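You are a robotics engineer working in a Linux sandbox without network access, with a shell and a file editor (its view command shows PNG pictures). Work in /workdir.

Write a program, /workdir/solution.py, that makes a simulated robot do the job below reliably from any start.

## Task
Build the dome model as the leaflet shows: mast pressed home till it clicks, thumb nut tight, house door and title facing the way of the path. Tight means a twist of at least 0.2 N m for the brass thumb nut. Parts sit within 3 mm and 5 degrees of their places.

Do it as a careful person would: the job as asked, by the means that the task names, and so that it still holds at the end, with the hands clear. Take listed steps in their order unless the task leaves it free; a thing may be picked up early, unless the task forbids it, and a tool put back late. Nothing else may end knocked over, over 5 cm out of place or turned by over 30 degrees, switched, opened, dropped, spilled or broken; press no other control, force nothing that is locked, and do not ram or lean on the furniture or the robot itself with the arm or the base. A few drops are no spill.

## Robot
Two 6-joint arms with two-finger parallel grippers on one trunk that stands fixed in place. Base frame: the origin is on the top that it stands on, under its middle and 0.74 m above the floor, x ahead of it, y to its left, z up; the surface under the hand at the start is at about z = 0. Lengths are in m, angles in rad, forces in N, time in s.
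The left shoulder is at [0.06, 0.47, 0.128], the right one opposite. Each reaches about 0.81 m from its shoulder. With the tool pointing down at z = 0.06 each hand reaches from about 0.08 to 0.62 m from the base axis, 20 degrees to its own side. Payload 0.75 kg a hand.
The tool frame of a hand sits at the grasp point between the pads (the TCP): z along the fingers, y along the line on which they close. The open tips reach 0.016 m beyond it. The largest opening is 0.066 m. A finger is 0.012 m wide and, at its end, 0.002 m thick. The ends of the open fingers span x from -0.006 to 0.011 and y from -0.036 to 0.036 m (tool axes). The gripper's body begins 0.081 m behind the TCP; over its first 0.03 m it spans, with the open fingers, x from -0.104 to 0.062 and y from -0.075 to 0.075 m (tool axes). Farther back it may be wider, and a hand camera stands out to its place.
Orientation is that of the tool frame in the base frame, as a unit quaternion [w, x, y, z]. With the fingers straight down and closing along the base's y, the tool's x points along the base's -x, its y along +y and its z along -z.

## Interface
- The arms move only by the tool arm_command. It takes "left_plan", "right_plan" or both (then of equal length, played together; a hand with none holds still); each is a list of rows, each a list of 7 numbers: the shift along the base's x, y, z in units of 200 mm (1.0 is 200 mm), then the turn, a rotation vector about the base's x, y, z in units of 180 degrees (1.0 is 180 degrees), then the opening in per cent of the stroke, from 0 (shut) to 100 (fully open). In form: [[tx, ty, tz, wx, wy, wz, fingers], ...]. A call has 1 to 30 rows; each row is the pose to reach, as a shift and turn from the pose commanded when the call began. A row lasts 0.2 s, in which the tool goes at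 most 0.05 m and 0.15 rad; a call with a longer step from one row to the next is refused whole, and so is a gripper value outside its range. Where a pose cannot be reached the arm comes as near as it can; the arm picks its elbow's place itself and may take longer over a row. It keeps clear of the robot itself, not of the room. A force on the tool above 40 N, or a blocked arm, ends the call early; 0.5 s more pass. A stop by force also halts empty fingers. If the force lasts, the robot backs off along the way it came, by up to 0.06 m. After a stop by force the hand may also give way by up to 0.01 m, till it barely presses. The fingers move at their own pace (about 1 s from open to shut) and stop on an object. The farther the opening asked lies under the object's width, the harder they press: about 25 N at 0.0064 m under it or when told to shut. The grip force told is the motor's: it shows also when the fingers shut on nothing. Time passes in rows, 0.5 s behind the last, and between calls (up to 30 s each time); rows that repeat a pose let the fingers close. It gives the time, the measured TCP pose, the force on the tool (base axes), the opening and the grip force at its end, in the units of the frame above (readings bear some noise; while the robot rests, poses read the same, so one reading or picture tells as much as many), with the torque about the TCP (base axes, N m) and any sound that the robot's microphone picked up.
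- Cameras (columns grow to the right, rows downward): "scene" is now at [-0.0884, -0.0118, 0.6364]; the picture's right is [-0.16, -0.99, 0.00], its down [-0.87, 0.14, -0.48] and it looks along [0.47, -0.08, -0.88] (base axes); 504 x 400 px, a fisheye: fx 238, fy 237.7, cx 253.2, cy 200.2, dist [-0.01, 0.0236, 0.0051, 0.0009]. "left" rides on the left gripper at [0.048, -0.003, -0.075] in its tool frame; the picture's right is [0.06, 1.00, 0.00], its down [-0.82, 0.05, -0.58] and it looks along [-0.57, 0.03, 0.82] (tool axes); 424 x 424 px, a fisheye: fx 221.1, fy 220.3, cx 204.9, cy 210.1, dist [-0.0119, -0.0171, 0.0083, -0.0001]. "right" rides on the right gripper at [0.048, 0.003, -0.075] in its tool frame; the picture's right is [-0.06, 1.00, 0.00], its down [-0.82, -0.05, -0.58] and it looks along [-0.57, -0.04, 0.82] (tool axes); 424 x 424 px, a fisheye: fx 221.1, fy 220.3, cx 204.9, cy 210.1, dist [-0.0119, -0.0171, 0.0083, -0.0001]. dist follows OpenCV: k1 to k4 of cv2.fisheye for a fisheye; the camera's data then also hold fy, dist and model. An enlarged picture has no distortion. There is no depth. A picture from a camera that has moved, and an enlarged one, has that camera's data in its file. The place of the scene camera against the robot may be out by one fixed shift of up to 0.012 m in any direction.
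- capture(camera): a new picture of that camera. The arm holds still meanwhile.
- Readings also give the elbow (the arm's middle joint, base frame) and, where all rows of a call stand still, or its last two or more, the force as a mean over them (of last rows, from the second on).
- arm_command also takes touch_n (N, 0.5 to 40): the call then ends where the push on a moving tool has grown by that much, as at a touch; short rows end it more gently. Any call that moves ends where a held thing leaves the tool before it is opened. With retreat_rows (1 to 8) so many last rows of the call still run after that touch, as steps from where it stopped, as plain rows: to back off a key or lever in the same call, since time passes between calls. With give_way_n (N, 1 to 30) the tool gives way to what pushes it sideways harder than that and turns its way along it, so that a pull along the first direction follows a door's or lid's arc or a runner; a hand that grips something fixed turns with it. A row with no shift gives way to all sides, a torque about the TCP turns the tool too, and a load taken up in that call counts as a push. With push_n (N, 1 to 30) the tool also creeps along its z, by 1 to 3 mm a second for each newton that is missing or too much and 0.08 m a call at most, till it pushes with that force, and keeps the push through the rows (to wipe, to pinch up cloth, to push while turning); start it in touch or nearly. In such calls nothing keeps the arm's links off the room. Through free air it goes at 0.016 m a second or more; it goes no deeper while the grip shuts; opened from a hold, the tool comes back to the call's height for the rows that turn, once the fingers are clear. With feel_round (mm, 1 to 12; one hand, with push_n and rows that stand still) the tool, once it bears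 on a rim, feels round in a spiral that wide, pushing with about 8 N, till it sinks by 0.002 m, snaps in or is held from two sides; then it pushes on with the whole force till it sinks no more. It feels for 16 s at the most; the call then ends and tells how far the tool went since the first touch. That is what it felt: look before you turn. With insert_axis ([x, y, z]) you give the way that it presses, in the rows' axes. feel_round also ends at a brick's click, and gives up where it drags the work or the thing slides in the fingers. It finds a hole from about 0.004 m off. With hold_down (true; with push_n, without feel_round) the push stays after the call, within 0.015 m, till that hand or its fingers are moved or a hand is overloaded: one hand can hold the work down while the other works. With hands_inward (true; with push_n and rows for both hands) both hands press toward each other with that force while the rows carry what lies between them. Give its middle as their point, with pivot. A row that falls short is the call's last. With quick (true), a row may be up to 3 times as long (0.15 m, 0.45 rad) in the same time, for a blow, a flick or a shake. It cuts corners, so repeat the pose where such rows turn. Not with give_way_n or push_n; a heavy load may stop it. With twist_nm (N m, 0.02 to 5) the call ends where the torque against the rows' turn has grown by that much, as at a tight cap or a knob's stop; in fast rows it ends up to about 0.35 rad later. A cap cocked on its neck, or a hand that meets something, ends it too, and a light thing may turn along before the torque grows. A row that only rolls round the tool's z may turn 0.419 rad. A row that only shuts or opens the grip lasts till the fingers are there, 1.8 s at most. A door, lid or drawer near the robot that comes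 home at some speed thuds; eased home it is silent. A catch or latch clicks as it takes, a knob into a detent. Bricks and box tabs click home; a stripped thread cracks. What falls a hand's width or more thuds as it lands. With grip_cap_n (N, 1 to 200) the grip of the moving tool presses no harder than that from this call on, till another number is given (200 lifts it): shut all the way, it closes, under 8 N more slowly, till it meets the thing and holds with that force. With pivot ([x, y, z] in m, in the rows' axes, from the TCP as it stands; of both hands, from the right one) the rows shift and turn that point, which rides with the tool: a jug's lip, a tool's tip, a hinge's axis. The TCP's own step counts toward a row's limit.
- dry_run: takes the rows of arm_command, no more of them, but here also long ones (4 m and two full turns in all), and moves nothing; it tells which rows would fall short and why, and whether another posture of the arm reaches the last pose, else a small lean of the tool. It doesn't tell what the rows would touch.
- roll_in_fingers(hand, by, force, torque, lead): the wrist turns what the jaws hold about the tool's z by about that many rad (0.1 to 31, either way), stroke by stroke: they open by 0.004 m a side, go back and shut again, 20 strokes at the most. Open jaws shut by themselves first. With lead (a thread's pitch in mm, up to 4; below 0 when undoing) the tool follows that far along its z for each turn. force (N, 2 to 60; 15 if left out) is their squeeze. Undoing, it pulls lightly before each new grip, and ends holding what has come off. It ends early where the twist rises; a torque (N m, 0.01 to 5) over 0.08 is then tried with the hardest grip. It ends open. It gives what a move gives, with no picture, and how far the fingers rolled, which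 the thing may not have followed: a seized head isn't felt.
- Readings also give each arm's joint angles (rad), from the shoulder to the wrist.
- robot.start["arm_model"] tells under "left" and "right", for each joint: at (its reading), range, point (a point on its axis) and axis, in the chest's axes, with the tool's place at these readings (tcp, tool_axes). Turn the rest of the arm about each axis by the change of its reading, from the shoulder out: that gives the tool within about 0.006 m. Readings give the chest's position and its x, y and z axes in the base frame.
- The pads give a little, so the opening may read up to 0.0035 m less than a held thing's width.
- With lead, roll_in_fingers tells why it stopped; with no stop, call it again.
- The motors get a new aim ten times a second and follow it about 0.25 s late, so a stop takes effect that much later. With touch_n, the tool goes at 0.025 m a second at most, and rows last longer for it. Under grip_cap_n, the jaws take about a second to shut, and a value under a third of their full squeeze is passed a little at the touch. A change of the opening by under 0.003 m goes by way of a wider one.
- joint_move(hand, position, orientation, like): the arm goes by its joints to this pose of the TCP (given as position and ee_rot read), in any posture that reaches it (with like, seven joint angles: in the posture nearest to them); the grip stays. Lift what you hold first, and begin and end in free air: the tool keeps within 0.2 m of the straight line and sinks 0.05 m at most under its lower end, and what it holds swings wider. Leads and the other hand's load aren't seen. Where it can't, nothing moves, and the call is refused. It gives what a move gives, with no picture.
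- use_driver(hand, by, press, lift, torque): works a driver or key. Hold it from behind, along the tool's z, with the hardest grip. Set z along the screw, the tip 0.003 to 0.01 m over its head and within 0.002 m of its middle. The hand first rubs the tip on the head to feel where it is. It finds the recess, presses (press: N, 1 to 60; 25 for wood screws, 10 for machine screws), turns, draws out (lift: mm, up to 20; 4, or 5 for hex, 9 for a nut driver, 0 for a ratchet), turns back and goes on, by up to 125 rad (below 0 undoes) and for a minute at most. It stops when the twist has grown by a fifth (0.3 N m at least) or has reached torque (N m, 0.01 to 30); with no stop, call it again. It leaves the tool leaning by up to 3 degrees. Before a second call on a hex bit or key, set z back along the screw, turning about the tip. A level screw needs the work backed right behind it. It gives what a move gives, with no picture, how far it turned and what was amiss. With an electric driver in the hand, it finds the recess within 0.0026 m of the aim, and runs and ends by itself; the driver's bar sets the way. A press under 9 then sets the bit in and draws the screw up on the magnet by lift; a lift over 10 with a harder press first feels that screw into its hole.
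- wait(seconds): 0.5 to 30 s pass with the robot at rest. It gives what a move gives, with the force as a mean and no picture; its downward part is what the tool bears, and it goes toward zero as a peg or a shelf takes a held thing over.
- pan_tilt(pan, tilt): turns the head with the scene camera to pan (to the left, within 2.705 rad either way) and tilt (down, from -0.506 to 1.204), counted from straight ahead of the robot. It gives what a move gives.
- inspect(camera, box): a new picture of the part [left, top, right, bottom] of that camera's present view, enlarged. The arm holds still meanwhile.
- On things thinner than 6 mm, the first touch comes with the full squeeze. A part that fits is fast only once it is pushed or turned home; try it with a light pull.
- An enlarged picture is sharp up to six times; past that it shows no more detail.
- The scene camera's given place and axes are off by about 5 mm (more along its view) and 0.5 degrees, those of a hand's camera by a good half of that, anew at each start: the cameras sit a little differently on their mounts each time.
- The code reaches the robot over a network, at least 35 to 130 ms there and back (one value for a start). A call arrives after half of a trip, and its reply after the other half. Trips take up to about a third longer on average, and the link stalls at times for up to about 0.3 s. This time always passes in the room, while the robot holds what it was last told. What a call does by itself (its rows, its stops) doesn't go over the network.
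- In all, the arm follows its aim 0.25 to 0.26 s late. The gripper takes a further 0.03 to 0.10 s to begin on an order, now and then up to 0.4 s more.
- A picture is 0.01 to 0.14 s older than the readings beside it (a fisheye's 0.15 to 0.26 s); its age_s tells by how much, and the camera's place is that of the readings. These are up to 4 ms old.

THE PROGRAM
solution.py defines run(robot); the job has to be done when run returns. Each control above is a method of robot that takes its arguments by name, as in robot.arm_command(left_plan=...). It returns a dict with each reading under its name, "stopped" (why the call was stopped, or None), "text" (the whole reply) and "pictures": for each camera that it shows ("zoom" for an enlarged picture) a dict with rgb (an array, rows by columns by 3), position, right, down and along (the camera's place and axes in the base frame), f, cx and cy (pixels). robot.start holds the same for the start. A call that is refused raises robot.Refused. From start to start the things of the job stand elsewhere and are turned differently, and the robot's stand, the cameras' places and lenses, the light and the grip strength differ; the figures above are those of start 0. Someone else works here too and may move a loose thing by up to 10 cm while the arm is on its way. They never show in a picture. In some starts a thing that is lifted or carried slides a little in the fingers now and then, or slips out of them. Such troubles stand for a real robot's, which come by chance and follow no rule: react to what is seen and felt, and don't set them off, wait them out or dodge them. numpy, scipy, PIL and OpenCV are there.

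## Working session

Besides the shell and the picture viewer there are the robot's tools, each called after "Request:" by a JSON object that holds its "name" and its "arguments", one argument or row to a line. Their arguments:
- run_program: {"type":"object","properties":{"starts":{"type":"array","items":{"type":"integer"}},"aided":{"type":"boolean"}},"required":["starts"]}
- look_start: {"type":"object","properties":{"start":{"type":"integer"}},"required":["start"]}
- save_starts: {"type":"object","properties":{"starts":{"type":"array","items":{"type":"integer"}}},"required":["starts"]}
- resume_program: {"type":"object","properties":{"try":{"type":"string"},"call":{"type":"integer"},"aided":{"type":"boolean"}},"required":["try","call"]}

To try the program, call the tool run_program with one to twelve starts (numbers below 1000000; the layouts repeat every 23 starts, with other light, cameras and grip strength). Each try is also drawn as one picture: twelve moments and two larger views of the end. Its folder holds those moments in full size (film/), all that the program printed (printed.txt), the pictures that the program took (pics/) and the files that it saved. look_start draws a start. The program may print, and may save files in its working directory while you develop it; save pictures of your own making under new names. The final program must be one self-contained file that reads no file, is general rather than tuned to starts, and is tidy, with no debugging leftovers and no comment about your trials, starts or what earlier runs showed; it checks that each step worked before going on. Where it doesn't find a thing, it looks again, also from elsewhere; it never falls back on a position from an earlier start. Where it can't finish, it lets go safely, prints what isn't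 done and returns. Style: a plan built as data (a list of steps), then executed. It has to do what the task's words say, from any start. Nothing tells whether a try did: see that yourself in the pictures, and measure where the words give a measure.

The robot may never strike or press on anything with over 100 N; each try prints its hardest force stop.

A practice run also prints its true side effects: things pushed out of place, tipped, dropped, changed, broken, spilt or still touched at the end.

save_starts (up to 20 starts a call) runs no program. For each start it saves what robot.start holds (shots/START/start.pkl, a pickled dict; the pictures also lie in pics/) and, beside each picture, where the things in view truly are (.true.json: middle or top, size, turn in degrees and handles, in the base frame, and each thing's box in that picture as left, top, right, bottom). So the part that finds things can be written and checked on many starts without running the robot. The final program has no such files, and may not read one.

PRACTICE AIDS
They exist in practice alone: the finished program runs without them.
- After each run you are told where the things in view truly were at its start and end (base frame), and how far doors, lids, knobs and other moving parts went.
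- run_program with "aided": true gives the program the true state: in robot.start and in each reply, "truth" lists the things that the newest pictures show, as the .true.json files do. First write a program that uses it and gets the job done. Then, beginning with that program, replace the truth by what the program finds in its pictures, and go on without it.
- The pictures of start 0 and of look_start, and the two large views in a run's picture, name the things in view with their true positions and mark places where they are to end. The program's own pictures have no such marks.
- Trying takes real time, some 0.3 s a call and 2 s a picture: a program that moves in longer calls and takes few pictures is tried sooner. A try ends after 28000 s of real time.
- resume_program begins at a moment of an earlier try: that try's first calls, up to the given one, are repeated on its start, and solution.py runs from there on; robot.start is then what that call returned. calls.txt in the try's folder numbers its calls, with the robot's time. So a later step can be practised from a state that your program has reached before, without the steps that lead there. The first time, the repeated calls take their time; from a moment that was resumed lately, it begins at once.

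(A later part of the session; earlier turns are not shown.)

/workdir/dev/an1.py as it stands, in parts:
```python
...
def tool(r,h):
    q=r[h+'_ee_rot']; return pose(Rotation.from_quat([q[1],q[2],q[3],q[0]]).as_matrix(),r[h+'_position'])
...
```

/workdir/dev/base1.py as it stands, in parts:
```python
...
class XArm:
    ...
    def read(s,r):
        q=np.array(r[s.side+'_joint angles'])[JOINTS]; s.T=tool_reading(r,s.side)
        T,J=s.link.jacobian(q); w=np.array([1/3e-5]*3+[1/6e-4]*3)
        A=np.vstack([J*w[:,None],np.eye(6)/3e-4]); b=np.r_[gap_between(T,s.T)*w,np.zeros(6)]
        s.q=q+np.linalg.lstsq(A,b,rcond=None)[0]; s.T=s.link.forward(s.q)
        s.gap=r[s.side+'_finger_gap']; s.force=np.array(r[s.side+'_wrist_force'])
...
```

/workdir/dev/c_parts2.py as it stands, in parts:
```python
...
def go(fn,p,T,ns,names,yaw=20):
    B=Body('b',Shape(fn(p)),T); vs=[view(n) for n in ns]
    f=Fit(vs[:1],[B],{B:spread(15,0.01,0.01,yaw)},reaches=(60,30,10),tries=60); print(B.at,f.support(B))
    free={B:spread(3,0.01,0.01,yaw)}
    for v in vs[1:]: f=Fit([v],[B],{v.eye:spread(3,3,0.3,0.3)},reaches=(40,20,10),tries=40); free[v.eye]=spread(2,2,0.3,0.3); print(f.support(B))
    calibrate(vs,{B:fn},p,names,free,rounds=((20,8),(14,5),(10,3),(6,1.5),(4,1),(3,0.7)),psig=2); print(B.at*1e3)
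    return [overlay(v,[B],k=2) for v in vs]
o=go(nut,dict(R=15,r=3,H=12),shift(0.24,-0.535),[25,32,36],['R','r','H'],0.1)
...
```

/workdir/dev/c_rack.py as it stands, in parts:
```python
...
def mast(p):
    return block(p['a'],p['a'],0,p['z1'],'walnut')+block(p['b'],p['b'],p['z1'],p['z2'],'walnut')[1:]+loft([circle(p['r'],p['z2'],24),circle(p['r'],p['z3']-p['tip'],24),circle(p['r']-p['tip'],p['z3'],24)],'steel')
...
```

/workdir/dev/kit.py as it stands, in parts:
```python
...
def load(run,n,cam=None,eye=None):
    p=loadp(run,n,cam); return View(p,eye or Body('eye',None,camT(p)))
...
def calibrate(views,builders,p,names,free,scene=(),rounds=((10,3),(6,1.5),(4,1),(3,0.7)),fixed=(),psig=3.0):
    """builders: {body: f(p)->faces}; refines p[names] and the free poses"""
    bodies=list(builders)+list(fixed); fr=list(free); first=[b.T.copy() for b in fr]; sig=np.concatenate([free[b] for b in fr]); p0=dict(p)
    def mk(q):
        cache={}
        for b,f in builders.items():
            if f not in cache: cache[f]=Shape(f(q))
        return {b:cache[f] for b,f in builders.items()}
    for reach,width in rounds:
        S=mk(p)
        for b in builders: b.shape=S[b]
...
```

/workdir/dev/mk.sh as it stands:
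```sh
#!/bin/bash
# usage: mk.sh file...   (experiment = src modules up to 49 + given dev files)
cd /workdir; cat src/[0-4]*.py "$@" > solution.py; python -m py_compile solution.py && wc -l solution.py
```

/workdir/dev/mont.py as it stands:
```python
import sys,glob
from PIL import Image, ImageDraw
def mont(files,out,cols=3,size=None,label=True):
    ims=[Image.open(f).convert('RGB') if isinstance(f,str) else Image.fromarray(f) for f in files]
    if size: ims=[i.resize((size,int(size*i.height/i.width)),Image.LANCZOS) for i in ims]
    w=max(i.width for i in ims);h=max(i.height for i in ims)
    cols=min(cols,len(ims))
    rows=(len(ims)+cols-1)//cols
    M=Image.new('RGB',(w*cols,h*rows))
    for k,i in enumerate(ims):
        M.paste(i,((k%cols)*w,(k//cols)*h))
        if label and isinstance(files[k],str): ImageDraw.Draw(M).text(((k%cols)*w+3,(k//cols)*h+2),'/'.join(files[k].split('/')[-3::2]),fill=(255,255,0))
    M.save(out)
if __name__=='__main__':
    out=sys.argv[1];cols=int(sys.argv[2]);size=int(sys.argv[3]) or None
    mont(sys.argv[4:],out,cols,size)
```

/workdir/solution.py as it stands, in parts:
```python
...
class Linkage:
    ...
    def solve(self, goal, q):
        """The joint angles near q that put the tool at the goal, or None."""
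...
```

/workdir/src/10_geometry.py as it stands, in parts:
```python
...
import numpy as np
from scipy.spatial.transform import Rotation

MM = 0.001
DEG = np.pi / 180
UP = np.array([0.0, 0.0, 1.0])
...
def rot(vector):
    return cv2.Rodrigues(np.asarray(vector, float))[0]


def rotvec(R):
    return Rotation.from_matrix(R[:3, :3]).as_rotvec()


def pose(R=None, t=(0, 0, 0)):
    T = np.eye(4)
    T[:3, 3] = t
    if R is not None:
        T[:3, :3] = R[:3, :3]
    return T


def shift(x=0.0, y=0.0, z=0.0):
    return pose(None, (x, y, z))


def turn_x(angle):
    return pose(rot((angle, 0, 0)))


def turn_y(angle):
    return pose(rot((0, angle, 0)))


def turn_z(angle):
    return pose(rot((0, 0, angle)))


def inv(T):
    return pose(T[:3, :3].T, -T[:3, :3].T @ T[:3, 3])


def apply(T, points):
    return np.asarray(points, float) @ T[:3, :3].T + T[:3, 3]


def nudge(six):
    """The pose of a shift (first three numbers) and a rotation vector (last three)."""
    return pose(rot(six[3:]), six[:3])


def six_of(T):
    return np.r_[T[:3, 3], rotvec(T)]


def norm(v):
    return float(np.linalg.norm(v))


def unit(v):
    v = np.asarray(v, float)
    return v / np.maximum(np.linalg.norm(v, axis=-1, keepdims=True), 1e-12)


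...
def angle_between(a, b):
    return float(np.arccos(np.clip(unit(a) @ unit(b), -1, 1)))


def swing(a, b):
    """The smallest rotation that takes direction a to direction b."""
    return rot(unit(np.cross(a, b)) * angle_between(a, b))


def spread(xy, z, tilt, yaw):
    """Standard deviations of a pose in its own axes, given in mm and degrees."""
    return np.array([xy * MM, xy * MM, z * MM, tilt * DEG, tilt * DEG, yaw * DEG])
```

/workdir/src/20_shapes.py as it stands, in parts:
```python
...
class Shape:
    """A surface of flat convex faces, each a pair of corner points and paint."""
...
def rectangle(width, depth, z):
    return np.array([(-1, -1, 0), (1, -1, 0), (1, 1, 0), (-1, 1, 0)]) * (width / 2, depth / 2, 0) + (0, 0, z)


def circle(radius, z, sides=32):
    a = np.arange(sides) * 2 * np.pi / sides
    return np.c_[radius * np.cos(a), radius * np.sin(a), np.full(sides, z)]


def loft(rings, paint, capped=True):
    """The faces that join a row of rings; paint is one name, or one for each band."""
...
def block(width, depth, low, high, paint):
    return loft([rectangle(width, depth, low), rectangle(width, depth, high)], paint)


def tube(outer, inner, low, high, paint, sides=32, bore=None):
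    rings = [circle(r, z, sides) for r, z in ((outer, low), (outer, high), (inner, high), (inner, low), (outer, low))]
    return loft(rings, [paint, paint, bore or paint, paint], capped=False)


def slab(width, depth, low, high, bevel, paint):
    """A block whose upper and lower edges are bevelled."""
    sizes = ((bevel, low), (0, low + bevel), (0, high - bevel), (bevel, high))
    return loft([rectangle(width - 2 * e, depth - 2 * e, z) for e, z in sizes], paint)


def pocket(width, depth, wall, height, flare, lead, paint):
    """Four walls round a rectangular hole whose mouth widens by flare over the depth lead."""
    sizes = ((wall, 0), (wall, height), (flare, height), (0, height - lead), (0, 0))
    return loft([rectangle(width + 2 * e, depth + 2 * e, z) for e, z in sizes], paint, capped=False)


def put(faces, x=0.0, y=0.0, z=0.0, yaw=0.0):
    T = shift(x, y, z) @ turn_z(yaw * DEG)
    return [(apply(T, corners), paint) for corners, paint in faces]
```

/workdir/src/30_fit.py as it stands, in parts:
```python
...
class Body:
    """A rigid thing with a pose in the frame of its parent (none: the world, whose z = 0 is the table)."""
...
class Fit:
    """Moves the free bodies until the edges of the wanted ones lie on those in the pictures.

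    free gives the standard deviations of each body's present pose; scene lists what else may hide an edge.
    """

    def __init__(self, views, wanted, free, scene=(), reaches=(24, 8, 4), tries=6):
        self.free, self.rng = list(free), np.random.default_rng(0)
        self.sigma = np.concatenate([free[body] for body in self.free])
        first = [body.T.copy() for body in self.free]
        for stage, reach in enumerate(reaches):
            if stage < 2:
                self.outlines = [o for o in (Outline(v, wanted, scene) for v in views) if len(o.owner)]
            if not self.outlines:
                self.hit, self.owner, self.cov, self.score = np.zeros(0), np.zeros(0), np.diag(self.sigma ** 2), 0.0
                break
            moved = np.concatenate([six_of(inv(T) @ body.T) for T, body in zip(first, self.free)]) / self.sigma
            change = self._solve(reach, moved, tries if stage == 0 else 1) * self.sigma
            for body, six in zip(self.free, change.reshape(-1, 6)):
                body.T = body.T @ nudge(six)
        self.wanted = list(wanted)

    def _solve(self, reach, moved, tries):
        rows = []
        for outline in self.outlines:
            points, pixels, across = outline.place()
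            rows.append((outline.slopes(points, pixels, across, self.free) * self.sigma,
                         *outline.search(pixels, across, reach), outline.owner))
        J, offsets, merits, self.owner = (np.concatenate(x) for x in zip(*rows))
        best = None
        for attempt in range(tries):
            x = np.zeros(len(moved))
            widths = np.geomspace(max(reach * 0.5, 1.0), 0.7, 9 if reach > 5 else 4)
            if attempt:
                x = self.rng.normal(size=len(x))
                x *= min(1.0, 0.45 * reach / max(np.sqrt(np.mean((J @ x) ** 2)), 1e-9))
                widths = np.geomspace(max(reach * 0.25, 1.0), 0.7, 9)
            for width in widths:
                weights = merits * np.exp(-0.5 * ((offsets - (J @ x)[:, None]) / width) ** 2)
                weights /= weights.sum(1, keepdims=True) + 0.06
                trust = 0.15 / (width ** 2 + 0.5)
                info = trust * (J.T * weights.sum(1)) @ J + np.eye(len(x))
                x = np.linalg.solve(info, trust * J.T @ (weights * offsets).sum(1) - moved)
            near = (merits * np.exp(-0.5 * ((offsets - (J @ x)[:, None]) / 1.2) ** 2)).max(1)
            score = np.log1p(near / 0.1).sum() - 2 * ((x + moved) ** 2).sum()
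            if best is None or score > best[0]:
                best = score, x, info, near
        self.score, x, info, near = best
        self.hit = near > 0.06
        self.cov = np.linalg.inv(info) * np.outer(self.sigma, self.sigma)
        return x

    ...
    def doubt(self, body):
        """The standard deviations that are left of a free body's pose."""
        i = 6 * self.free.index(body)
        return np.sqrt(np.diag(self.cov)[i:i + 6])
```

View /workdir/v/a.png

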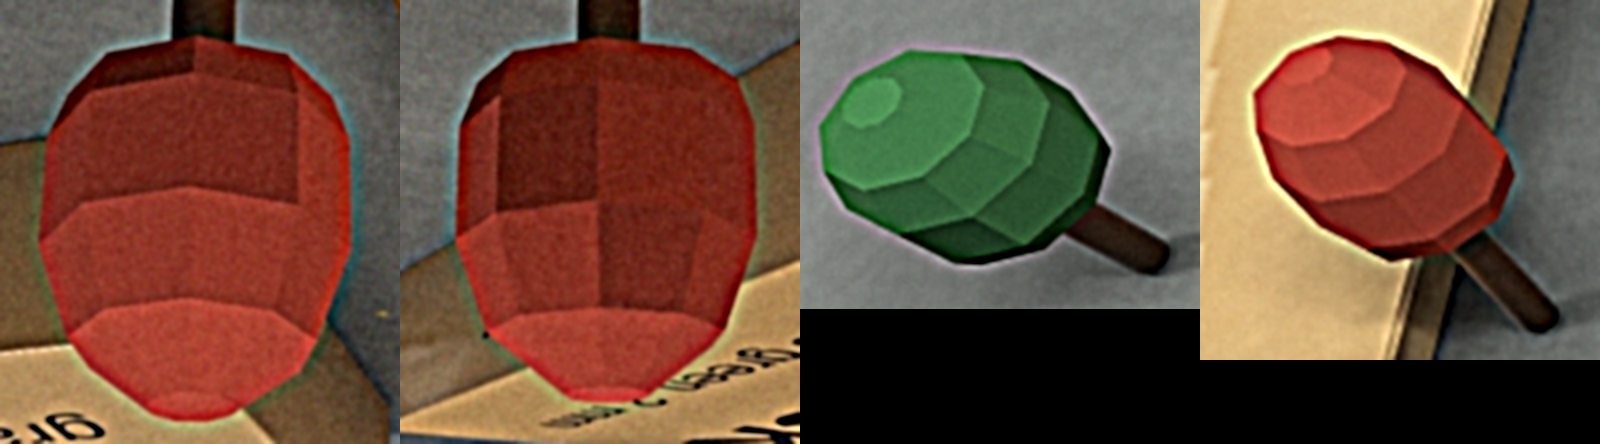

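```bash
cd /workdir/dev && python - <<'E'
src=open('c_parts2.py').read().split("o=go(nut")[0]; exec(src)
best=[];o=[]
for sides in (8,9,10):
  def tree(p):
    return loft([circle(p['t']-p['c'],0,16),circle(p['t'],p['ch'],16),circle(p['t'],p['z0'],16)],'burnt')+loft([circle(p[f'r{i}'],p[f'z{i}'],sides) for i in range(5)]+[circle(p['r5'],76,sides)],'red')
  for yaw in (133,133+180/sides):
    pt=dict(t=3.8,c=0.8,ch=1,z0=32,r0=4.5,z1=37,r1=13.5,z2=47.5,r2=18,z3=60,r3=18,z4=70.5,r4=13.5,r5=4.5); print(sides,yaw)
    im=go(tree,pt,shift(0.486,0.427)@turn_z(yaw*DEG),[28,56,61],list(pt),3); o.append(im[1][100:800,200:640])
mont(o,'/workdir/v/a.png',6,280)
def nut(p): return tube(14.8,p['r'],0,p['H'],'brass',24,'dark')
go(nut,dict(r=3.5,H=10.5),shift(0.2477,-0.564),[32,36,25],['r','H'],0.1)
E
```

```text
0.8706739526411658 [ 1.76  5.84 23.58  0.39 -0.13 -0.26]
8 133
[0.48 0.43 0.  ] 0.5954545454545455
0.47512437810945274
0.4691075514874142
rms 0.48 inl 0.62 t=3.83(0.04) c=1.06(0.31) ch=1.23(0.26) z0=33.22(0.78) r0=4.00(1.85) z1=38.25(0.16) r1=16.14(0.13) z2=43.92(0.52) r2=17.87(0.11) z3=57.59(0.41) r3=17.78(0.11) z4=68.89(0.08) r4=13.87(0.07) r5=5.11(0.11)
[485.29 426.63   0.  ]
8 155.5
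[ 0.48  0.43 -0.  ] 0.6680851063829787
0.4882075471698113
0.445916114790287
rms 0.48 inl 0.61 t=3.84(0.04) c=0.92(0.32) ch=0.92(0.25) z0=33.21(0.79) r0=4.00(1.85) z1=38.23(0.16) r1=16.14(0.13) z2=43.93(0.59) r2=17.89(0.11) z3=57.64(0.42) r3=17.77(0.11) z4=68.91(0.08) r4=13.86(0.08) r5=5.12(0.11)
[485.3  426.65   0.  ]
9 133
[0.48 0.43 0.  ] 0.6639676113360324
0.4751131221719457
0.46203904555314534
rms 0.28 inl 0.72 t=3.83(0.04) c=0.78(0.29) ch=1.03(0.24) z0=33.08(0.79) r0=4.04(1.85) z1=38.06(0.15) r1=15.90(0.13) z2=44.29(0.41) r2=18.00(0.09) z3=58.33(0.35) r3=17.92(0.09) z4=69.02(0.08) r4=14.00(0.06) r5=5.01(0.11)
[485.47 426.47   0.  ]
9 153.0
[0.48 0.43 0.  ] 0.6485355648535565
0.5368171021377672
0.44789356984478934
rms 0.29 inl 0.72 t=3.82(0.04) c=0.73(0.29) ch=0.94(0.24) z0=33.04(0.80) r0=4.06(1.85) z1=38.06(0.15) r1=15.95(0.13) z2=44.31(0.42) r2=18.01(0.09) z3=58.30(0.35) r3=17.93(0.09) z4=69.01(0.08) r4=14.01(0.06) r5=5.02(0.11)
[485.51 426.48   0.  ]
10 133
[ 0.48  0.43 -0.  ] 0.6111111111111112
0.4491150442477876
0.45656565656565656
rms 0.53 inl 0.58 t=3.82(0.04) c=0.68(0.28) ch=0.70(0.26) z0=33.12(0.80) r0=4.02(1.85) z1=38.12(0.16) r1=15.91(0.15) z2=45.41(0.45) r2=18.32(0.10) z3=58.31(0.37) r3=18.28(0.10) z4=68.68(0.24) r4=14.14(0.18) r5=4.93(0.11)
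[485.75 426.4    0.  ]
10 151.0
[ 0.48  0.43 -0.  ] 0.623015873015873
0.4662309368191721
0.44989339019189767
rms 0.53 inl 0.59 t=3.80(0.04) c=0.83(0.32) ch=0.76(0.26) z0=33.10(0.33) r0=3.87(0.81) z1=38.15(0.17) r1=15.87(0.15) z2=45.40(0.44) r2=18.31(0.10) z3=58.35(0.36) r3=18.25(0.10) z4=68.69(0.24) r4=14.17(0.18) r5=4.91(0.11)
[485.69 426.35   0.  ]
[ 0.25 -0.56 -0.  ] 0.5267857142857143
0.8423423423423423
0.5897435897435898
rms 0.68 inl 0.46 r=3.75(0.05) H=10.04(0.08)
[ 245.78 -559.57   -0.  ]
```

View /workdir/v/a.png

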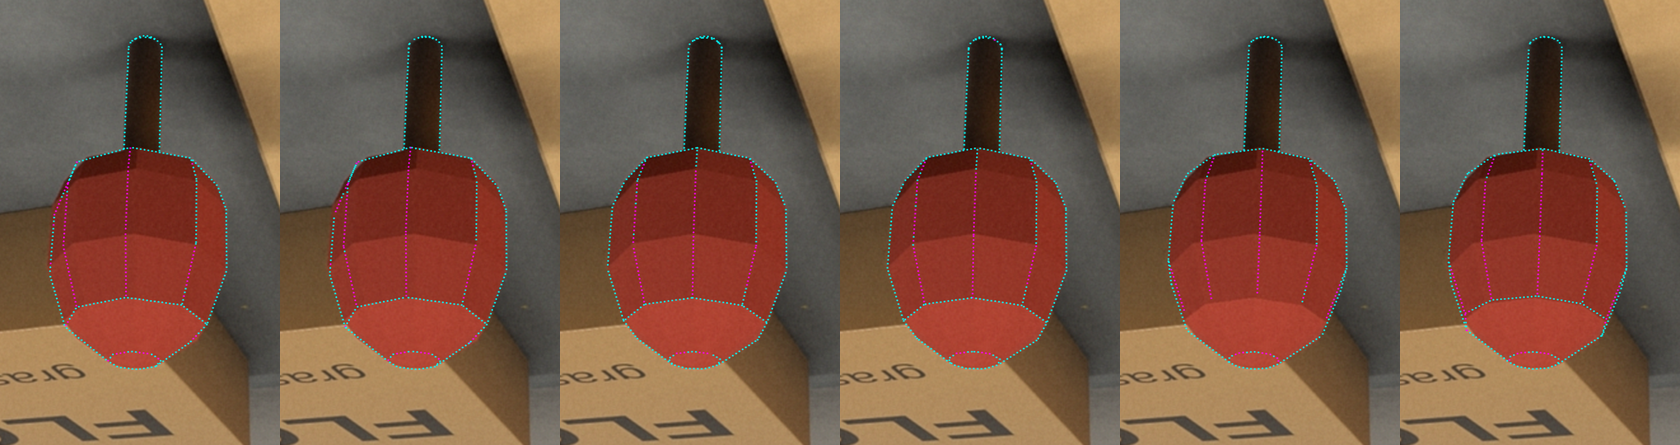

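```bash
cd /workdir && cat > src/25_parts.py <<'E'


LAWN = 20.0
RIB_RADIUS, RIB_ANGLES = 105.0, 22.5 + 45.0 * np.arange(8)
HOUSE_AT, TITLE_AT = (0.0, -50.0), (106.0, -119.0)
RED_TREE_AT, GREEN_TREES_AT = (-126.0, -111.0), ((-126.0, 111.0), (126.0, 111.0))
STAND_TOP, RACK_ROW, HOLDER_TITLE_AT = 9.0, 34.0 * (np.arange(8) - 3.5), (0.0, -60.0)


def board_faces():
    """The origin is in the middle of the lawn; the path runs toward -y."""
    faces = slab(300, 269.7, -18, 0, 1.5, "pine")
    faces += [(rectangle(293.7, 263.4, 0.02), "lawn"), (circle(91.3, 0.06, 64), "sand")]
    faces += put([(rectangle(17, 51.7, 0.04), "sand")], -8.1, -105.85)
    for angle in RIB_ANGLES:
        faces += put(put(pocket(14.8, 6.8, 3.55, 12, 1.2, 3, "orange"), RIB_RADIUS), yaw=angle)
    faces += pocket(14.6, 14.6, 4.05, 16, 1.3, 3, "orange")
    faces += put(pocket(45, 37, 3.2, 6, 1.1, 2.5, "grey"), *HOUSE_AT)
    faces += put(pocket(61, 5, 3.2, 8, 1.0, 2.5, "grey"), *TITLE_AT)
    for place in (RED_TREE_AT, *GREEN_TREES_AT):
        faces += put(tube(10.05, 4.25, 0, 13, "grey", 24, "dark"), *place)
    return faces


def rack_faces():
    """The origin is in the middle of the row of pockets for the ribs' feet; their heads lie toward -x."""
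    faces = put(slab(112.6, 273.5, -8, 0, 1, "pine"), -39) + put(slab(10, 272, 108.5, 118, 0.8, "pine"), -83.3)
    for y in (-130.3, 130.3):
        faces += put(block(10, 10, 0, 108.5, "pine"), -83.3, y)
    for y in RACK_ROW:
        faces += put(pocket(14.9, 6.6, 3.25, 10, 1.2, 3, "grey"), 0, y)
        for side in (-5.7, 5.7):
            faces += put(block(9.9, 4.1, 118, 123.75, "grey"), -83.3, y + side)
    return faces


def holder_faces():
    """The origin is under the mast."""
    faces = put(slab(72, 280, -8, 0, 1, "pine"), 0, 60) + pocket(14.8, 14.8, 3.27, 15, 1.2, 3, "grey")
    faces += put(pocket(61.3, 5.2, 3.2, 9, 1, 2.5, "grey"), *HOLDER_TITLE_AT)
    for y in (60, 120, 180):
        faces += put(tube(9.85, 4.3, 0, 12, "grey", 24, "dark"), 0, y)
    return faces


def house_faces():
    """The door is in the wall toward -y."""
    gables = [np.array([(x, -18, 32), (x, 18, 32), (x, 0, 46)]) for x in (-22, 22)]
    faces = block(44, 36, 0, 32, "yellow") + loft(gables, "roof")
    return faces + put(block(9, 1, 7.1, 24.2, "dark"), -9, -18) + put(block(11, 1, 15.1, 24.2, "dark"), 9, -18)


def mast_faces():
    stud = loft([circle(3, 128, 16), circle(3, 150, 16), circle(2, 151, 16)], "steel")
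    return block(14, 14, 0, 112.8, "walnut") + block(9, 9, 112.8, 128, "walnut")[1:] + stud


def hub_faces():
    def tooth(slot, z):
        sin, cos = np.sin(22.5 * DEG), np.cos(22.5 * DEG)
        (x0, y0), (x1, y1) = ((r * cos + slot * sin, r * sin - slot * cos) for r in (12.45, 27.6))
        return np.array([(x0, y0, z), (x1, y1, z), (28, 0, z), (x1, -y1, z), (x0, -y0, z)])

    faces = loft([circle(28, 0), circle(28, 5)], "orange") + pocket(10, 10, 5, 18.5, 0.01, 1, "orange")
    for k in range(8):
        faces += put(loft([tooth(3.4, 5), tooth(3.4, 14.8), tooth(4.6, 18.5)], "orange")[1:], yaw=45 * k)
    return faces


def rib_faces():
    """The origin is under the foot; x points out of the dome."""
    outer = [(7, 0), (7, 22), (5, 41), (1, 56), (-4.45, 69), (-13.4, 84.8), (-26.7, 100.4), (-41, 112.4), (-56, 121),
             (-72, 127.3), (-90, 131.1)]
    inner = [(-7, 0), (-7.3, 22), (-8.8, 38), (-12.5, 52), (-17.1, 63), (-23.9, 75), (-37, 91), (-49, 100.7),
             (-62, 108.4), (-74.5, 113.5), (-74.5, 118)]
    ledge, chin = (-13.4, 100.4), (-90, 118)
    pieces = [[inner[i], outer[i], outer[i + 1], inner[i + 1]] for i in range(10)]
    pieces += [[outer[5], ledge, outer[6]], [inner[10], outer[10], chin]]
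    rim = outer[:6] + [ledge] + outer[6:] + [chin] + inner[::-1]
    faces = [([(x, y, z) for x, z in piece], "ply") for piece in pieces for y in (-3, 3)]
    return faces + loft([[(x, y, z) for x, z in rim] for y in (-3, 3)], "burnt", capped=False)


def title_faces():
    """The print is on the face toward -y."""
    sheet = [(x, -2.03, z) for x, z in ((-28, 11), (28, 11), (28, 33), (-28, 33))]
    return block(60, 4, 0, 34, "white") + [(sheet, "navy")]


def tree_faces(paint):
    trunk = loft([circle(3, 0, 16), circle(3.8, 1, 16), circle(3.8, 33, 16)], "burnt")
    crown = ((7, 33), (16, 38), (18, 44.3), (18, 58.3), (14, 69), (5, 76))
    return trunk + loft([circle(r, z, 9) for r, z in crown], paint)


# Cuts through a finger, in the tool's axes: z, least x, greatest x, inner y, outer y (y from the pad outward).
FINGER_CUTS = np.array([(-80, -20.5, 23.5, 7, 24), (-62, -23.8, 29.7, 7, 22), (-54, -25.7, 31.9, 6.6, 21.5),
                        (-47, -23.5, 25.9, 5.9, 22), (-43, -22.2, 21.8, 5.5, 23.1), (-33, -18.8, 18.1, 4.8, 23),
                        (16, -2, 8, 0.3, 1.7)])


def finger_faces(side):
    return loft([[(x0, side * y0, z), (x1, side * y0, z), (x1, side * y1, z), (x0, side * y1, z)]
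                 for z, x0, x1, y0, y1 in FINGER_CUTS], "black")
E
cat > src/40_kinematics.py <<'E'


# ---------------------------------------------------------------- the arms

JOINTS = [0, 1, 3, 4, 5, 6]


def angle_about(axis, a, b):
    """The turn about the axis that takes direction a nearest to direction b."""
    return float(np.arctan2(axis @ cross(a, b), a @ b - (a @ axis) * (b @ axis)))


def gap_between(here, there):
    """The shift and the turn from one pose to another, in base axes."""
    return np.r_[there[:3, 3] - here[:3, 3], rotvec(there[:3, :3] @ here[:3, :3].T)]


def moved_by(T, six):
    return pose(rot(six[3:]) @ T[:3, :3], T[:3, 3] + six[:3])


def tool_reading(reply, side):
    w, x, y, z = reply[side + "_ee_rot"]
    return pose(Rotation.from_quat([x, y, z, w]).as_matrix(), reply[side + "_position"])


def camera_reading(picture):
    return pose(squared_up([picture["right"], picture["down"], picture["along"]]), picture["position"])


class Linkage:
    """The kinematics of one arm, in the base frame."""

    def __init__(self, model, chest):
        self.limits = np.array(model["range"])[JOINTS]
        self.points, self.axes = np.array(model["point"])[JOINTS] + chest, unit(np.array(model["axis"])[JOINTS])
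        self.tool = pose(squared_up(model["tool_axes"]), np.array(model["tcp"]) + chest)
        self.tool, self.points, self.axes = self.frames(-np.array(model["at"])[JOINTS])
        self.shoulder = self.points[1]
        self.wrist = apply(inv(self.tool), self.points[4])

    def frames(self, q):
        """The tool's pose, and each joint's point and axis."""
        R, t, points, axes = np.eye(3), np.zeros(3), np.empty((6, 3)), np.empty((6, 3))
        for i, (point, axis) in enumerate(zip(self.points, self.axes)):
            points[i], axes[i] = R @ point + t, R @ axis
            R = R @ rot(axis * q[i])
            t = points[i] - R @ point
        return pose(R, t) @ self.tool, points, axes

    def forward(self, q):
        return self.frames(q)[0]

    def jacobian(self, q):
        T, points, axes = self.frames(q)
        return T, np.c_[np.cross(axes, T[:3, 3] - points), axes].T

    def inverse(self, goal):
        """The joint angles, elbow up and wrist bent down, that put the tool at the goal; None if it is too far."""
        axes, elbow = self.axes, self.points[2]
        upper, lower, span = elbow - self.shoulder, self.points[4] - elbow, apply(goal, self.wrist) - self.shoulder
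        bend = (span @ span - upper @ upper - lower @ lower) / (2 * norm(upper) * norm(lower))
        if abs(bend) >= 1:
            return None
        q = np.zeros(6)
        q[0] = angle_about(axes[0], cross(axes[1], UP), span)
        q[2] = np.arccos(bend) - angle_about(axes[2], upper, lower)
        R = rot(axes[0] * q[0])
        q[1] = angle_about(axes[1], upper + rot(axes[2] * q[2]) @ lower, R.T @ span)
        rest = (R @ rot(axes[1] * q[1]) @ rot(axes[2] * q[2])).T @ goal[:3, :3] @ self.tool[:3, :3].T
        q[4] = angle_between(axes[5], rest @ axes[5])
        R = rot(axes[4] * q[4])
        q[3] = angle_about(axes[3], R @ axes[5], rest @ axes[5])
        q[5] = angle_about(axes[5], axes[4], (rot(axes[3] * q[3]) @ R).T @ rest @ axes[4])
        return q
E
python - <<'E'
s=open('/workdir/src/10_geometry.py').read()
s=s.replace('''def rotvec(R):
    return Rotation.from_matrix(R[:3, :3]).as_rotvec()
''','''def rotvec(R):
    return Rotation.from_matrix(R[:3, :3]).as_rotvec()


def squared_up(axes):
    """The rotation whose columns are nearest to these three axes."""
    u, _, v = np.linalg.svd(np.array(axes, float).T)
    return u @ v


def cross(a, b):
    return np.array([a[1] * b[2] - a[2] * b[1], a[2] * b[0] - a[0] * b[2], a[0] * b[1] - a[1] * b[0]])
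''')
s=s.replace("return float(np.arccos(np.clip(unit(a) @ unit(b), -1, 1)))","return float(np.arctan2(norm(cross(a, b)), np.dot(a, b)))").replace("unit(np.cross(a, b))","unit(cross(a, b))")
open('/workdir/src/10_geometry.py','w').write(s)
E
cd dev && python - <<'E'
from kit import *
rng=np.random.default_rng(0)
for i in (0,5):
  st=pickle.load(open(f'/workdir/shots/{i}/start.pkl','rb'))
  for h in ('left','right'):
    lk=Linkage(st['arm_model'][h],np.array(st['chest position'])); print(lk.points*1e3,lk.axes,lk.wrist*1e3) if i==0 and h=='right' else 0
    e=[];t=time.time()
    for k in range(200):
        q=rng.uniform([-1.5,-1,0.4,-2,0.3,-3],[1.5,1,2.2,2,2,3]); T=lk.forward(q); q2=lk.inverse(T); e.append(np.r_[np.abs(q2-q).max(),np.abs(gap_between(T,lk.forward(q2)))[:3].max()])
    print(np.median(e,0)*1e3,np.percentile(e,90,axis=0)*1e3,(time.time()-t)/200)
for f in (rib_faces,rack_faces,holder_faces,house_faces,mast_faces,hub_faces,title_faces): S=Shape(f()); print(f.__name__,len(S.tris),len(S.ends),S.sharp.sum())
E
```

```text
[0.59 0.1 ] [3140.62    0.15] 0.0006037306785583496
[[  59.9  -469.8    80.  ]
 [  59.9  -469.8   128.  ]
 [ 119.43 -469.84  428.04]
 [ 119.35 -469.78  628.  ]
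 [ 119.36 -469.8   727.98]
 [ 119.25 -469.81  832.7 ]] [[ 0.  0.  1.]
 [ 0.  1.  0.]
 [ 0.  1.  0.]
 [-0. -0.  1.]
 [ 0.  1. -0.]
 [-0.  0.  1.]] [  -0.01    0.02 -199.75]
[0.72 0.11] [3145.06    0.17] 0.0005983662605285645
[0.28 0.05] [3142.58    0.08] 0.000590583086013794
[0.5  0.07] [3143.43    0.11] 0.0005754709243774414
rib_faces 92 94 56
rack_faces 528 560 496
holder_faces 668 676 372
house_faces 44 41 41
mast_faces 114 104 72
hub_faces 340 332 236
title_faces 14 16 16
```

```bash
cd /workdir && python - <<'E'
s=open('src/40_kinematics.py').read()
s=s.replace('''        self.tool, self.points, self.axes = self.frames(-np.array(model["at"])[JOINTS])
''','''        tool, self.points, axes = self.frames(-np.array(model["at"])[JOINTS])
        # With all joints at zero the arm stands upright in one plane; this takes the rounding out of the model.
        self.points[:, 1], self.points[2:, 0] = self.points[1, 1], self.points[2, 0]
        self.axes, self.tool = np.round(axes), pose(np.round(tool), (*self.points[2, :2], tool[2, 3]))
''')
open('src/40_kinematics.py','w').write(s)
s=open('src/30_fit.py').read()
s=s.replace('''    free gives the standard deviations of each body's present pose; scene lists what else may hide an edge.
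''','''    free gives the covariance of each body's present pose, in its own axes; scene lists what else may hide an edge.
''')
s=s.replace('''        self.sigma = np.concatenate([free[body] for body in self.free])
''','''        self.scale = block_diag(*(np.linalg.cholesky(free[body]) for body in self.free))
''')
s=s.replace("np.diag(self.sigma ** 2), 0.0","self.scale @ self.scale.T, 0.0")
s=s.replace('''            moved = np.concatenate([six_of(inv(T) @ body.T) for T, body in zip(first, self.free)]) / self.sigma
            change = self._solve(reach, moved, tries if stage == 0 else 1) * self.sigma
''','''            moved = np.concatenate([six_of(inv(T) @ body.T) for T, body in zip(first, self.free)])
            change = self.scale @ self._solve(reach, np.linalg.solve(self.scale, moved), tries if stage == 0 else 1)
''')
s=s.replace("self.free) * self.sigma,","self.free) @ self.scale,")
s=s.replace("self.cov = np.linalg.inv(info) * np.outer(self.sigma, self.sigma)","self.cov = self.scale @ np.linalg.solve(info, self.scale.T)")
s=s.replace('''        """The standard deviations that are left of a free body's pose."""
        i = 6 * self.free.index(body)
        return np.sqrt(np.diag(self.cov)[i:i + 6])''','''        """The covariance that is left of a free body's pose."""
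        i = 6 * self.free.index(body)
        return self.cov[i:i + 6, i:i + 6]''')
open('src/30_fit.py','w').write(s)
s=open('src/10_geometry.py').read()
s=s.replace("from scipy.spatial.transform import Rotation","from scipy.linalg import block_diag\nfrom scipy.spatial import cKDTree\nfrom scipy.spatial.transform import Rotation")
s=s.replace('''    """Standard deviations of a pose in its own axes, given in mm and degrees."""
    return np.array([xy * MM, xy * MM, z * MM, tilt * DEG, tilt * DEG, yaw * DEG])''','''    """The covariance of a pose in its own axes, from standard deviations in mm and degrees."""
    return np.diag([xy * MM, xy * MM, z * MM, tilt * DEG, tilt * DEG, yaw * DEG]) ** 2''')
open('src/10_geometry.py','w').write(s)
s=open('dev/kit.py').read()
s=s.replace("sig=np.concatenate([free[b] for b in fr])","sig=np.concatenate([np.sqrt(np.diag(free[b])) for b in fr])")
s+="U=np.array([MM]*3+[DEG]*3)\ndef sd(C): return np.sqrt(np.diag(C))/U\n"
open('dev/kit.py','w').write(s)
E
cat > src/45_arm.py <<'E'


STROKE = 66 * MM
FINGERS = {side: Shape(finger_faces(side)) for side in (1, -1)}
FINGERTIPS = np.array([(x, y, 16) for x in (-2, 8) for y in (-15, 15)]) * MM
ROW_UNITS = np.array([0.2, 0.2, 0.2, np.pi, np.pi, np.pi])
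DEAD_BAND = np.array([3.5, 9.0, 5.5, 3.0, 1.2, 3.5]) / 1000
PLAY = spread(0.8, 0.5, 0.3, 0.15)


class Trouble(Exception):
    """A step went wrong in a way that looking again and trying afresh may mend."""


class Arm:
    """One arm: where its hand truly is, and how to bring it to a pose in spite of soft, sticky joints.

    The true pose differs from the reading by a shift of the base, an offset in each joint and some play in the
    hand; these fifteen errors are learnt from the pictures. lag is how far each joint's aim leads the joint.
    """

    def __init__(self, rig, side):
        start = rig.robot.start
        self.rig, self.side = rig, side
        self.link = Linkage(start["arm_model"][side], np.array(start["chest position"]))
        self.hand = Body(side + " hand")
        self.fingers = {s: Body("finger", shape, parent=self.hand) for s, shape in FINGERS.items()}
        mount = inv(tool_reading(start, side)) @ camera_reading(start["pictures"][side])
        self.eye = Body(side + " camera", T=mount, parent=self.hand)
        self.errors = np.zeros(15)
        self.cov = block_diag(np.diag([8, 8, 3]) ** 2 * MM ** 2, np.diag([1.5, 1, 1, 3, 2, 3]) ** 2 * DEG ** 2, PLAY)
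        self.lag, self.opening, self.held = np.zeros(6), STROKE, None
        self.read(start)

    def read(self, reply):
        """Takes the readings; the tool's position is told more finely than the joints, so it refines them."""
        q = np.array(reply[self.side + "_joint angles"])[JOINTS]
        T, J = self.link.jacobian(q)
        miss = reply[self.side + "_position"] - T[:3, 3]
        self.q = q + J[:3].T @ np.linalg.solve(J[:3] @ J[:3].T + 0.01 * np.eye(3), miss)
        self.gap, self.force = reply[self.side + "_finger_gap"], np.array(reply[self.side + "_wrist_force"])
        self.hand.T = self.pose_at(self.q)
        for side, finger in self.fingers.items():
            finger.T = shift(0, side * self.gap / 2)

    def pose_at(self, q):
        return shift(*self.errors[:3]) @ self.link.forward(q + self.errors[3:9]) @ nudge(self.errors[9:])

    def angles_for(self, T):
        """The joint readings at which the hand is truly at this pose, or None."""
        q = self.link.inverse(shift(*-self.errors[:3]) @ T @ inv(nudge(self.errors[9:])))
        return None if q is None else q - self.errors[3:9]

    def _slopes(self):
        T, J = self.link.jacobian(self.q + self.errors[3:9])
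        return np.c_[block_diag(T[:3, :3].T, T[:3, :3].T) @ np.c_[np.eye(6, 3), J], np.eye(6)]

    def doubt(self):
        slopes = self._slopes()
        return slopes @ self.cov @ slopes.T

    def learn(self, left):
        """Takes in the hand's pose as a fit has set it; left is the covariance that the fit leaves."""
        seen, before = self.hand.T, self.doubt()
        gain = self.cov @ self._slopes().T @ np.linalg.inv(before)
        self.errors += gain @ six_of(inv(self.pose_at(self.q)) @ seen)
        self.errors[9:] = six_of(nudge(self.errors[9:]) @ inv(self.pose_at(self.q)) @ seen)
        self.cov -= gain @ (before - left) @ gain.T
        self.cov[9:, 9:] += 0.1 * PLAY

    def forget_play(self):
        self.errors[9:] = 0
        self.cov = block_diag(self.cov[:9, :9], PLAY)
        self.hand.T = self.pose_at(self.q)

    def steps_between(self, q0, q1, stride=0.04, turn=0.12):
        """Joint angles from q0 to q1, near enough to each other to be rows."""
        poses = [self.link.forward(q0 + (q1 - q0) * t) for t in np.linspace(0, 1, 7)]
        gaps = 6 * np.array([gap_between(a, b) for a, b in zip(poses, poses[1:])])
        count = max(np.linalg.norm(gaps[:, :3], axis=1).max() / stride, np.linalg.norm(gaps[:, 3:], axis=1).max() / turn)
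        return list(np.linspace(q0, q1, int(count) + 2)[1:])

    def line_to(self, goal, stride=0.02):
        gap = gap_between(self.hand.T, goal)
        count = int(max(norm(gap[:3]) / stride, norm(gap[3:]) / 0.06)) + 1
        path = [self.angles_for(moved_by(self.hand.T, gap * (i + 1) / count)) for i in range(count)]
        if any(q is None for q in path) or np.abs(np.diff([self.q] + path, axis=0)).max() > 0.6:
            raise Trouble(f"the {self.side} arm cannot reach along a straight line")
        return path

    def drive(self, path, rest=0, touching=False, **options):
        """Moves through these joint angles, leading each joint by its dead band. Returns the last reply."""
        aims, lag, before = [], self.lag, self.q
        for q in path:
            way = np.sign(q - before) * (np.abs(q - before) > 2e-4)
            lag = np.where(way * lag < np.abs(way) * DEAD_BAND, way * DEAD_BAND, lag)
            aims.append(q + lag)
            before = q
        aims += [before + lag] * rest
        for first in range(0, len(aims), 30):
            reply = self.aim(aims[first:first + 30], touching, **options)
            if reply["stopped"]:
                break
        return reply

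    def aim(self, aims, touching=False, **options):
        q, base = self.q, self.link.forward(self.q + self.lag)
        rows = [[*(gap_between(base, self.link.forward(a)) / ROW_UNITS).tolist(), 100 * self.opening / STROKE] for a in aims]
        reply = self.rig.call("arm_command", **{self.side + "_plan": rows}, **options)
        self.lag = aims[-1] - self.q
        if reply["stopped"] or "out of reach" in reply["text"]:
            reply["stopped"], self.lag = reply["stopped"] or "out of reach", np.zeros(6)
        elif not touching:
            turned = self.q - (aims[-2] if len(aims) > 1 else q)
            moving = (np.abs(self.q - q) > 1e-3) & (np.abs(self.lag) > 2 * DEAD_BAND)
            self.lag = np.clip(self.lag, -DEAD_BAND, DEAD_BAND)
        return reply

    def miss(self, goal, points=FINGERTIPS):
        """How far these points of the hand are from where the goal puts them."""
        return np.linalg.norm(apply(goal, points) - apply(self.hand.T, points), axis=1).max()
E
cat > dev/base2.py <<'E'

import pickle, time
U=np.array([MM]*3+[DEG]*3); np.set_printoptions(precision=2,suppress=True,linewidth=200)
def down(yaw,tilt=0,side=0): return turn_z(yaw*DEG)@turn_y(-tilt*DEG)@turn_x(side*DEG)@np.diag([-1.,1,-1,1])
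class XRig:
    def __init__(s,robot):
        s.robot=robot; s.log=[]; s.n=0; s.arms={}
        s.arms={h:Arm(s,h) for h in ('left','right')}
    def call(s,name,**k):
        r=getattr(s.robot,name)(**k); s.n+=1
        if 'left_position' in r:
            for a in s.arms.values(): a.read(r)
        s.log.append((s.n,name,dict(k),dict(r),{h:a.q for h,a in s.arms.items()}))
        return r
    def save(s,x=None): pickle.dump(s.log,open('log.pkl','wb')); pickle.dump(s.robot.start,open('start.pkl','wb')); pickle.dump(x,open('x.pkl','wb'))
E
cat > dev/e4.py <<'E'
def run(robot):
    g=XRig(robot); rng=np.random.default_rng(1); out=[]
    c=np.array([t for t in robot.start['truth'] if t['name']=='site board'][0]['centre'])
    A,B=(g.arms[h] for h in (('right','left') if c[1]<-0.01 else ('left','right'))); s=1 if A.side=='left' else -1
    B.drive(B.steps_between(B.q,B.angles_for(shift(0.3,-s*0.45,0.25)@down(0))))
    for T in (shift(0.28,0,0.2)@down(-s*50,10),shift(0.3,s*0.3,0.22)@down(20)):
        A.drive(A.steps_between(A.q,A.angles_for(T)),rest=1)
        for i in range(14):
            if i<9: G=T@nudge(rng.normal(size=6)*U*[1.5,1.5,1,.4,.4,.4])
            else: G=shift(0,0,-0.004)@G
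            m=[A.miss(G)*1e3]; e=[A.q-A.angles_for(G)]
            for k in range(4 if i<9 else 1):
                A.drive(A.line_to(G)); m.append(A.miss(G)*1e3); e.append(A.q-A.angles_for(G))
            if i%3==0: g.call('wait',seconds=2); m.append(A.miss(G)*1e3); e.append(A.q-A.angles_for(G))
            out.append(np.array(e)); print(i,np.array(m))
    g.save(out)
E
dev/mk.sh dev/base2.py dev/e4.py
```

```text
771 solution.py
```

Request:
{"name": "run_program", "arguments": {
  "starts": [0,5],
  "aided": true
}}

```text
start 0: the program ran to its end; ended at 99 s after 95 calls; force stops 0; side effects: none; picture: runs/012_start0/film.png
truly, at the start (base frame, m): site board middle [0.285, -0.021, 0.018], turned -173.0 degrees; plywood rib middle [0.159, 0.22, 0.074], turned -92.0 degrees; plywood rib middle [0.193, 0.219, 0.074], turned -92.0 degrees; plywood rib middle [0.227, 0.218, 0.074], turned -92.0 degrees; plywood rib middle [0.261, 0.217, 0.074], turned -92.0 degrees; plywood rib middle [0.295, 0.216, 0.074], turned -92.0 degrees; plywood rib middle [0.329, 0.214, 0.074], turned -92.0 degrees; plywood rib middle [0.363, 0.213, 0.074], turned -92.0 degrees; plywood rib middle [0.397, 0.212, 0.074], turned -92.0 degrees; green model tree middle [0.232, 0.434, 0.038], turned 17.0 degrees; green model tree middle [0.061, 0.242, 0.038], turned 51.0 degrees; red model tree middle [0.486, 0.427, 0.038], turned 133.0 degrees; title plate middle [0.2, 0.335, 0.026], turned -90.0 degrees; model house middle [0.263, -0.48, 0.023], turned -171.0 degrees; crown hub middle [0.112, -0.226, 0.009], turned 94.0 degrees; clamp disc middle [0.215, -0.22, 0.004], turned -76.0 degrees
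truly, at the end (base frame, m): site board middle [0.285, -0.021, 0.018], turned -173.0 degrees; plywood rib middle [0.159, 0.22, 0.074], turned -92.0 degrees; plywood rib middle [0.193, 0.219, 0.074], turned -92.0 degrees; plywood rib middle [0.227, 0.218, 0.074], turned -92.0 degrees; plywood rib middle [0.261, 0.217, 0.074], turned -92.0 degrees; plywood rib middle [0.295, 0.216, 0.074], turned -92.0 degrees; plywood rib middle [0.329, 0.214, 0.074], turned -92.0 degrees; plywood rib middle [0.363, 0.213, 0.074], turned -92.0 degrees; plywood rib middle [0.397, 0.212, 0.074], turned -92.0 degrees; green model tree middle [0.232, 0.434, 0.038], turned 17.0 degrees; green model tree middle [0.061, 0.242, 0.038], turned 51.0 degrees; red model tree middle [0.486, 0.427, 0.038], turned 133.0 degrees; title plate middle [0.2, 0.335, 0.026], turned -90.0 degrees; model house middle [0.263, -0.48, 0.023], turned -171.0 degrees; crown hub middle [0.112, -0.226, 0.009], turned 94.0 degrees; clamp disc middle [0.215, -0.22, 0.004], turned -76.0 degrees
0 [4.88 0.82 0.64 1.29 1.36 1.29]
1 [2.71 0.59 0.52 0.61 1.14]
2 [2.52 3.72 3.85 1.41 1.74]
3 [1.79 1.32 2.27 2.86 2.8  2.23]
4 [4.29 1.05 0.96 0.99 0.74]
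5 [7.62 1.39 1.1  2.48 1.93]
6 [4.21 2.59 2.12 2.24 1.81 2.38]
7 [2.51 1.62 0.77 1.14 1.76]
8 [3.96 1.2  1.49 2.06 1.8 ]
9 [2.64 1.11 0.96]
10 [3.83 2.27]
11 [2.71 2.75]
12 [3.95 1.97 3.02]
13 [2.67 1.41]
0 [9.94 1.23 1.43 1.38 2.15 2.19]
1 [3.83 0.68 0.18 1.67 0.53]
2 [1.31 1.74 1.03 1.17 1.56]
3 [3.35 0.87 1.74 1.34 0.7  0.99]
4 [2.16 1.84 0.69 0.86 0.42]
5 [3.2  2.84 0.25 0.78 1.48]
6 [1.95 1.22 0.6  2.8  0.72 0.58]
7 [2.35 0.74 0.58 0.43 1.41]
8 [3.8  1.85 1.17 0.64 0.42]
9 [4.24 1.5  2.12]
10 [2.23 1.16]
11 [4.84 2.38]
12 [4.88 1.43 1.86]
13 [2.46 0.72]

start 5: the program ran to its end; ended at 102 s after 95 calls; force stops 0; side effects: none; picture: runs/012_start5/film.png
truly, at the start (base frame, m): site board middle [0.321, 0.022, 0.018], turned -1.0 degrees; plywood rib middle [0.249, 0.251, 0.074], turned -85.0 degrees; plywood rib middle [0.283, 0.255, 0.074], turned -85.0 degrees; plywood rib middle [0.317, 0.258, 0.074], turned -85.0 degrees; plywood rib middle [0.351, 0.261, 0.074], turned -85.0 degrees; plywood rib middle [0.385, 0.264, 0.074], turned -85.0 degrees; plywood rib middle [0.418, 0.267, 0.074], turned -85.0 degrees; plywood rib middle [0.452, 0.27, 0.074], turned -85.0 degrees; plywood rib middle [0.486, 0.274, 0.074], turned -85.0 degrees; green model tree middle [0.553, 0.329, 0.038], turned -159.0 degrees; green model tree middle [0.155, 0.278, 0.038], turned -154.0 degrees; red model tree middle [0.412, 0.445, 0.038], turned 147.0 degrees; title plate middle [0.25, 0.385, 0.026], turned -90.0 degrees; model house middle [0.1, -0.139, 0.023], turned -67.0 degrees; crown hub middle [0.162, -0.307, 0.009], turned 18.0 degrees; clamp disc middle [0.273, -0.166, 0.004], turned 179.0 degrees
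truly, at the end (base frame, m): site board middle [0.321, 0.022, 0.018], turned -1.0 degrees; plywood rib middle [0.249, 0.251, 0.074], turned -85.0 degrees; plywood rib middle [0.283, 0.255, 0.074], turned -85.0 degrees; plywood rib middle [0.317, 0.258, 0.074], turned -85.0 degrees; plywood rib middle [0.351, 0.261, 0.074], turned -85.0 degrees; plywood rib middle [0.385, 0.264, 0.074], turned -85.0 degrees; plywood rib middle [0.418, 0.267, 0.074], turned -85.0 degrees; plywood rib middle [0.452, 0.27, 0.074], turned -85.0 degrees; plywood rib middle [0.486, 0.274, 0.074], turned -85.0 degrees; green model tree middle [0.553, 0.329, 0.038], turned -159.0 degrees; green model tree middle [0.155, 0.278, 0.038], turned -154.0 degrees; title plate middle [0.25, 0.385, 0.026], turned -90.0 degrees; model house middle [0.1, -0.139, 0.023], turned -67.0 degrees; crown hub middle [0.162, -0.307, 0.009], turned 18.0 degrees; clamp disc middle [0.273, -0.166, 0.004], turned 179.0 degrees; teal hoop middle [0.431, -0.277, 0.005], turned -87.0 degrees
0 [8.42 2.62 2.25 2.76 2.47 1.89]
1 [2.8  1.4  0.76 1.97 1.17]
2 [2.42 2.32 1.78 3.06 3.43]
3 [4.05 0.8  2.66 3.38 1.58 1.75]
4 [4.63 1.89 1.34 1.19 1.5 ]
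5 [6.79 5.99 1.39 2.12 3.42]
6 [5.75 3.95 2.03 2.13 2.71 2.05]
7 [3.04 1.8  0.81 0.94 1.63]
8 [2.17 2.31 3.6  3.29 1.39]
9 [3.39 1.3  1.39]
10 [5.26 1.49]
11 [5.15 1.87]
12 [2.4  0.9  1.24]
13 [4.79 1.96]
0 [7.7  2.   1.69 1.49 1.88 0.91]
1 [3.42 1.93 0.58 0.98 0.89]
2 [1.21 1.71 0.13 1.24 1.01]
3 [2.12 1.12 1.51 1.05 2.18 2.27]
4 [3.62 1.64 0.92 1.36 1.37]
5 [3.19 1.79 1.46 1.15 1.01]
6 [1.33 0.41 1.93 1.12 0.91 0.79]
7 [2.93 0.74 1.76 1.69 0.71]
8 [2.58 1.6  2.29 2.22 1.63]
9 [4.15 1.89 1.57]
10 [4.42 1.21]
11 [4.14 1.21]
12 [4.97 1.67 2.54]
13 [2.2  1.44]
```

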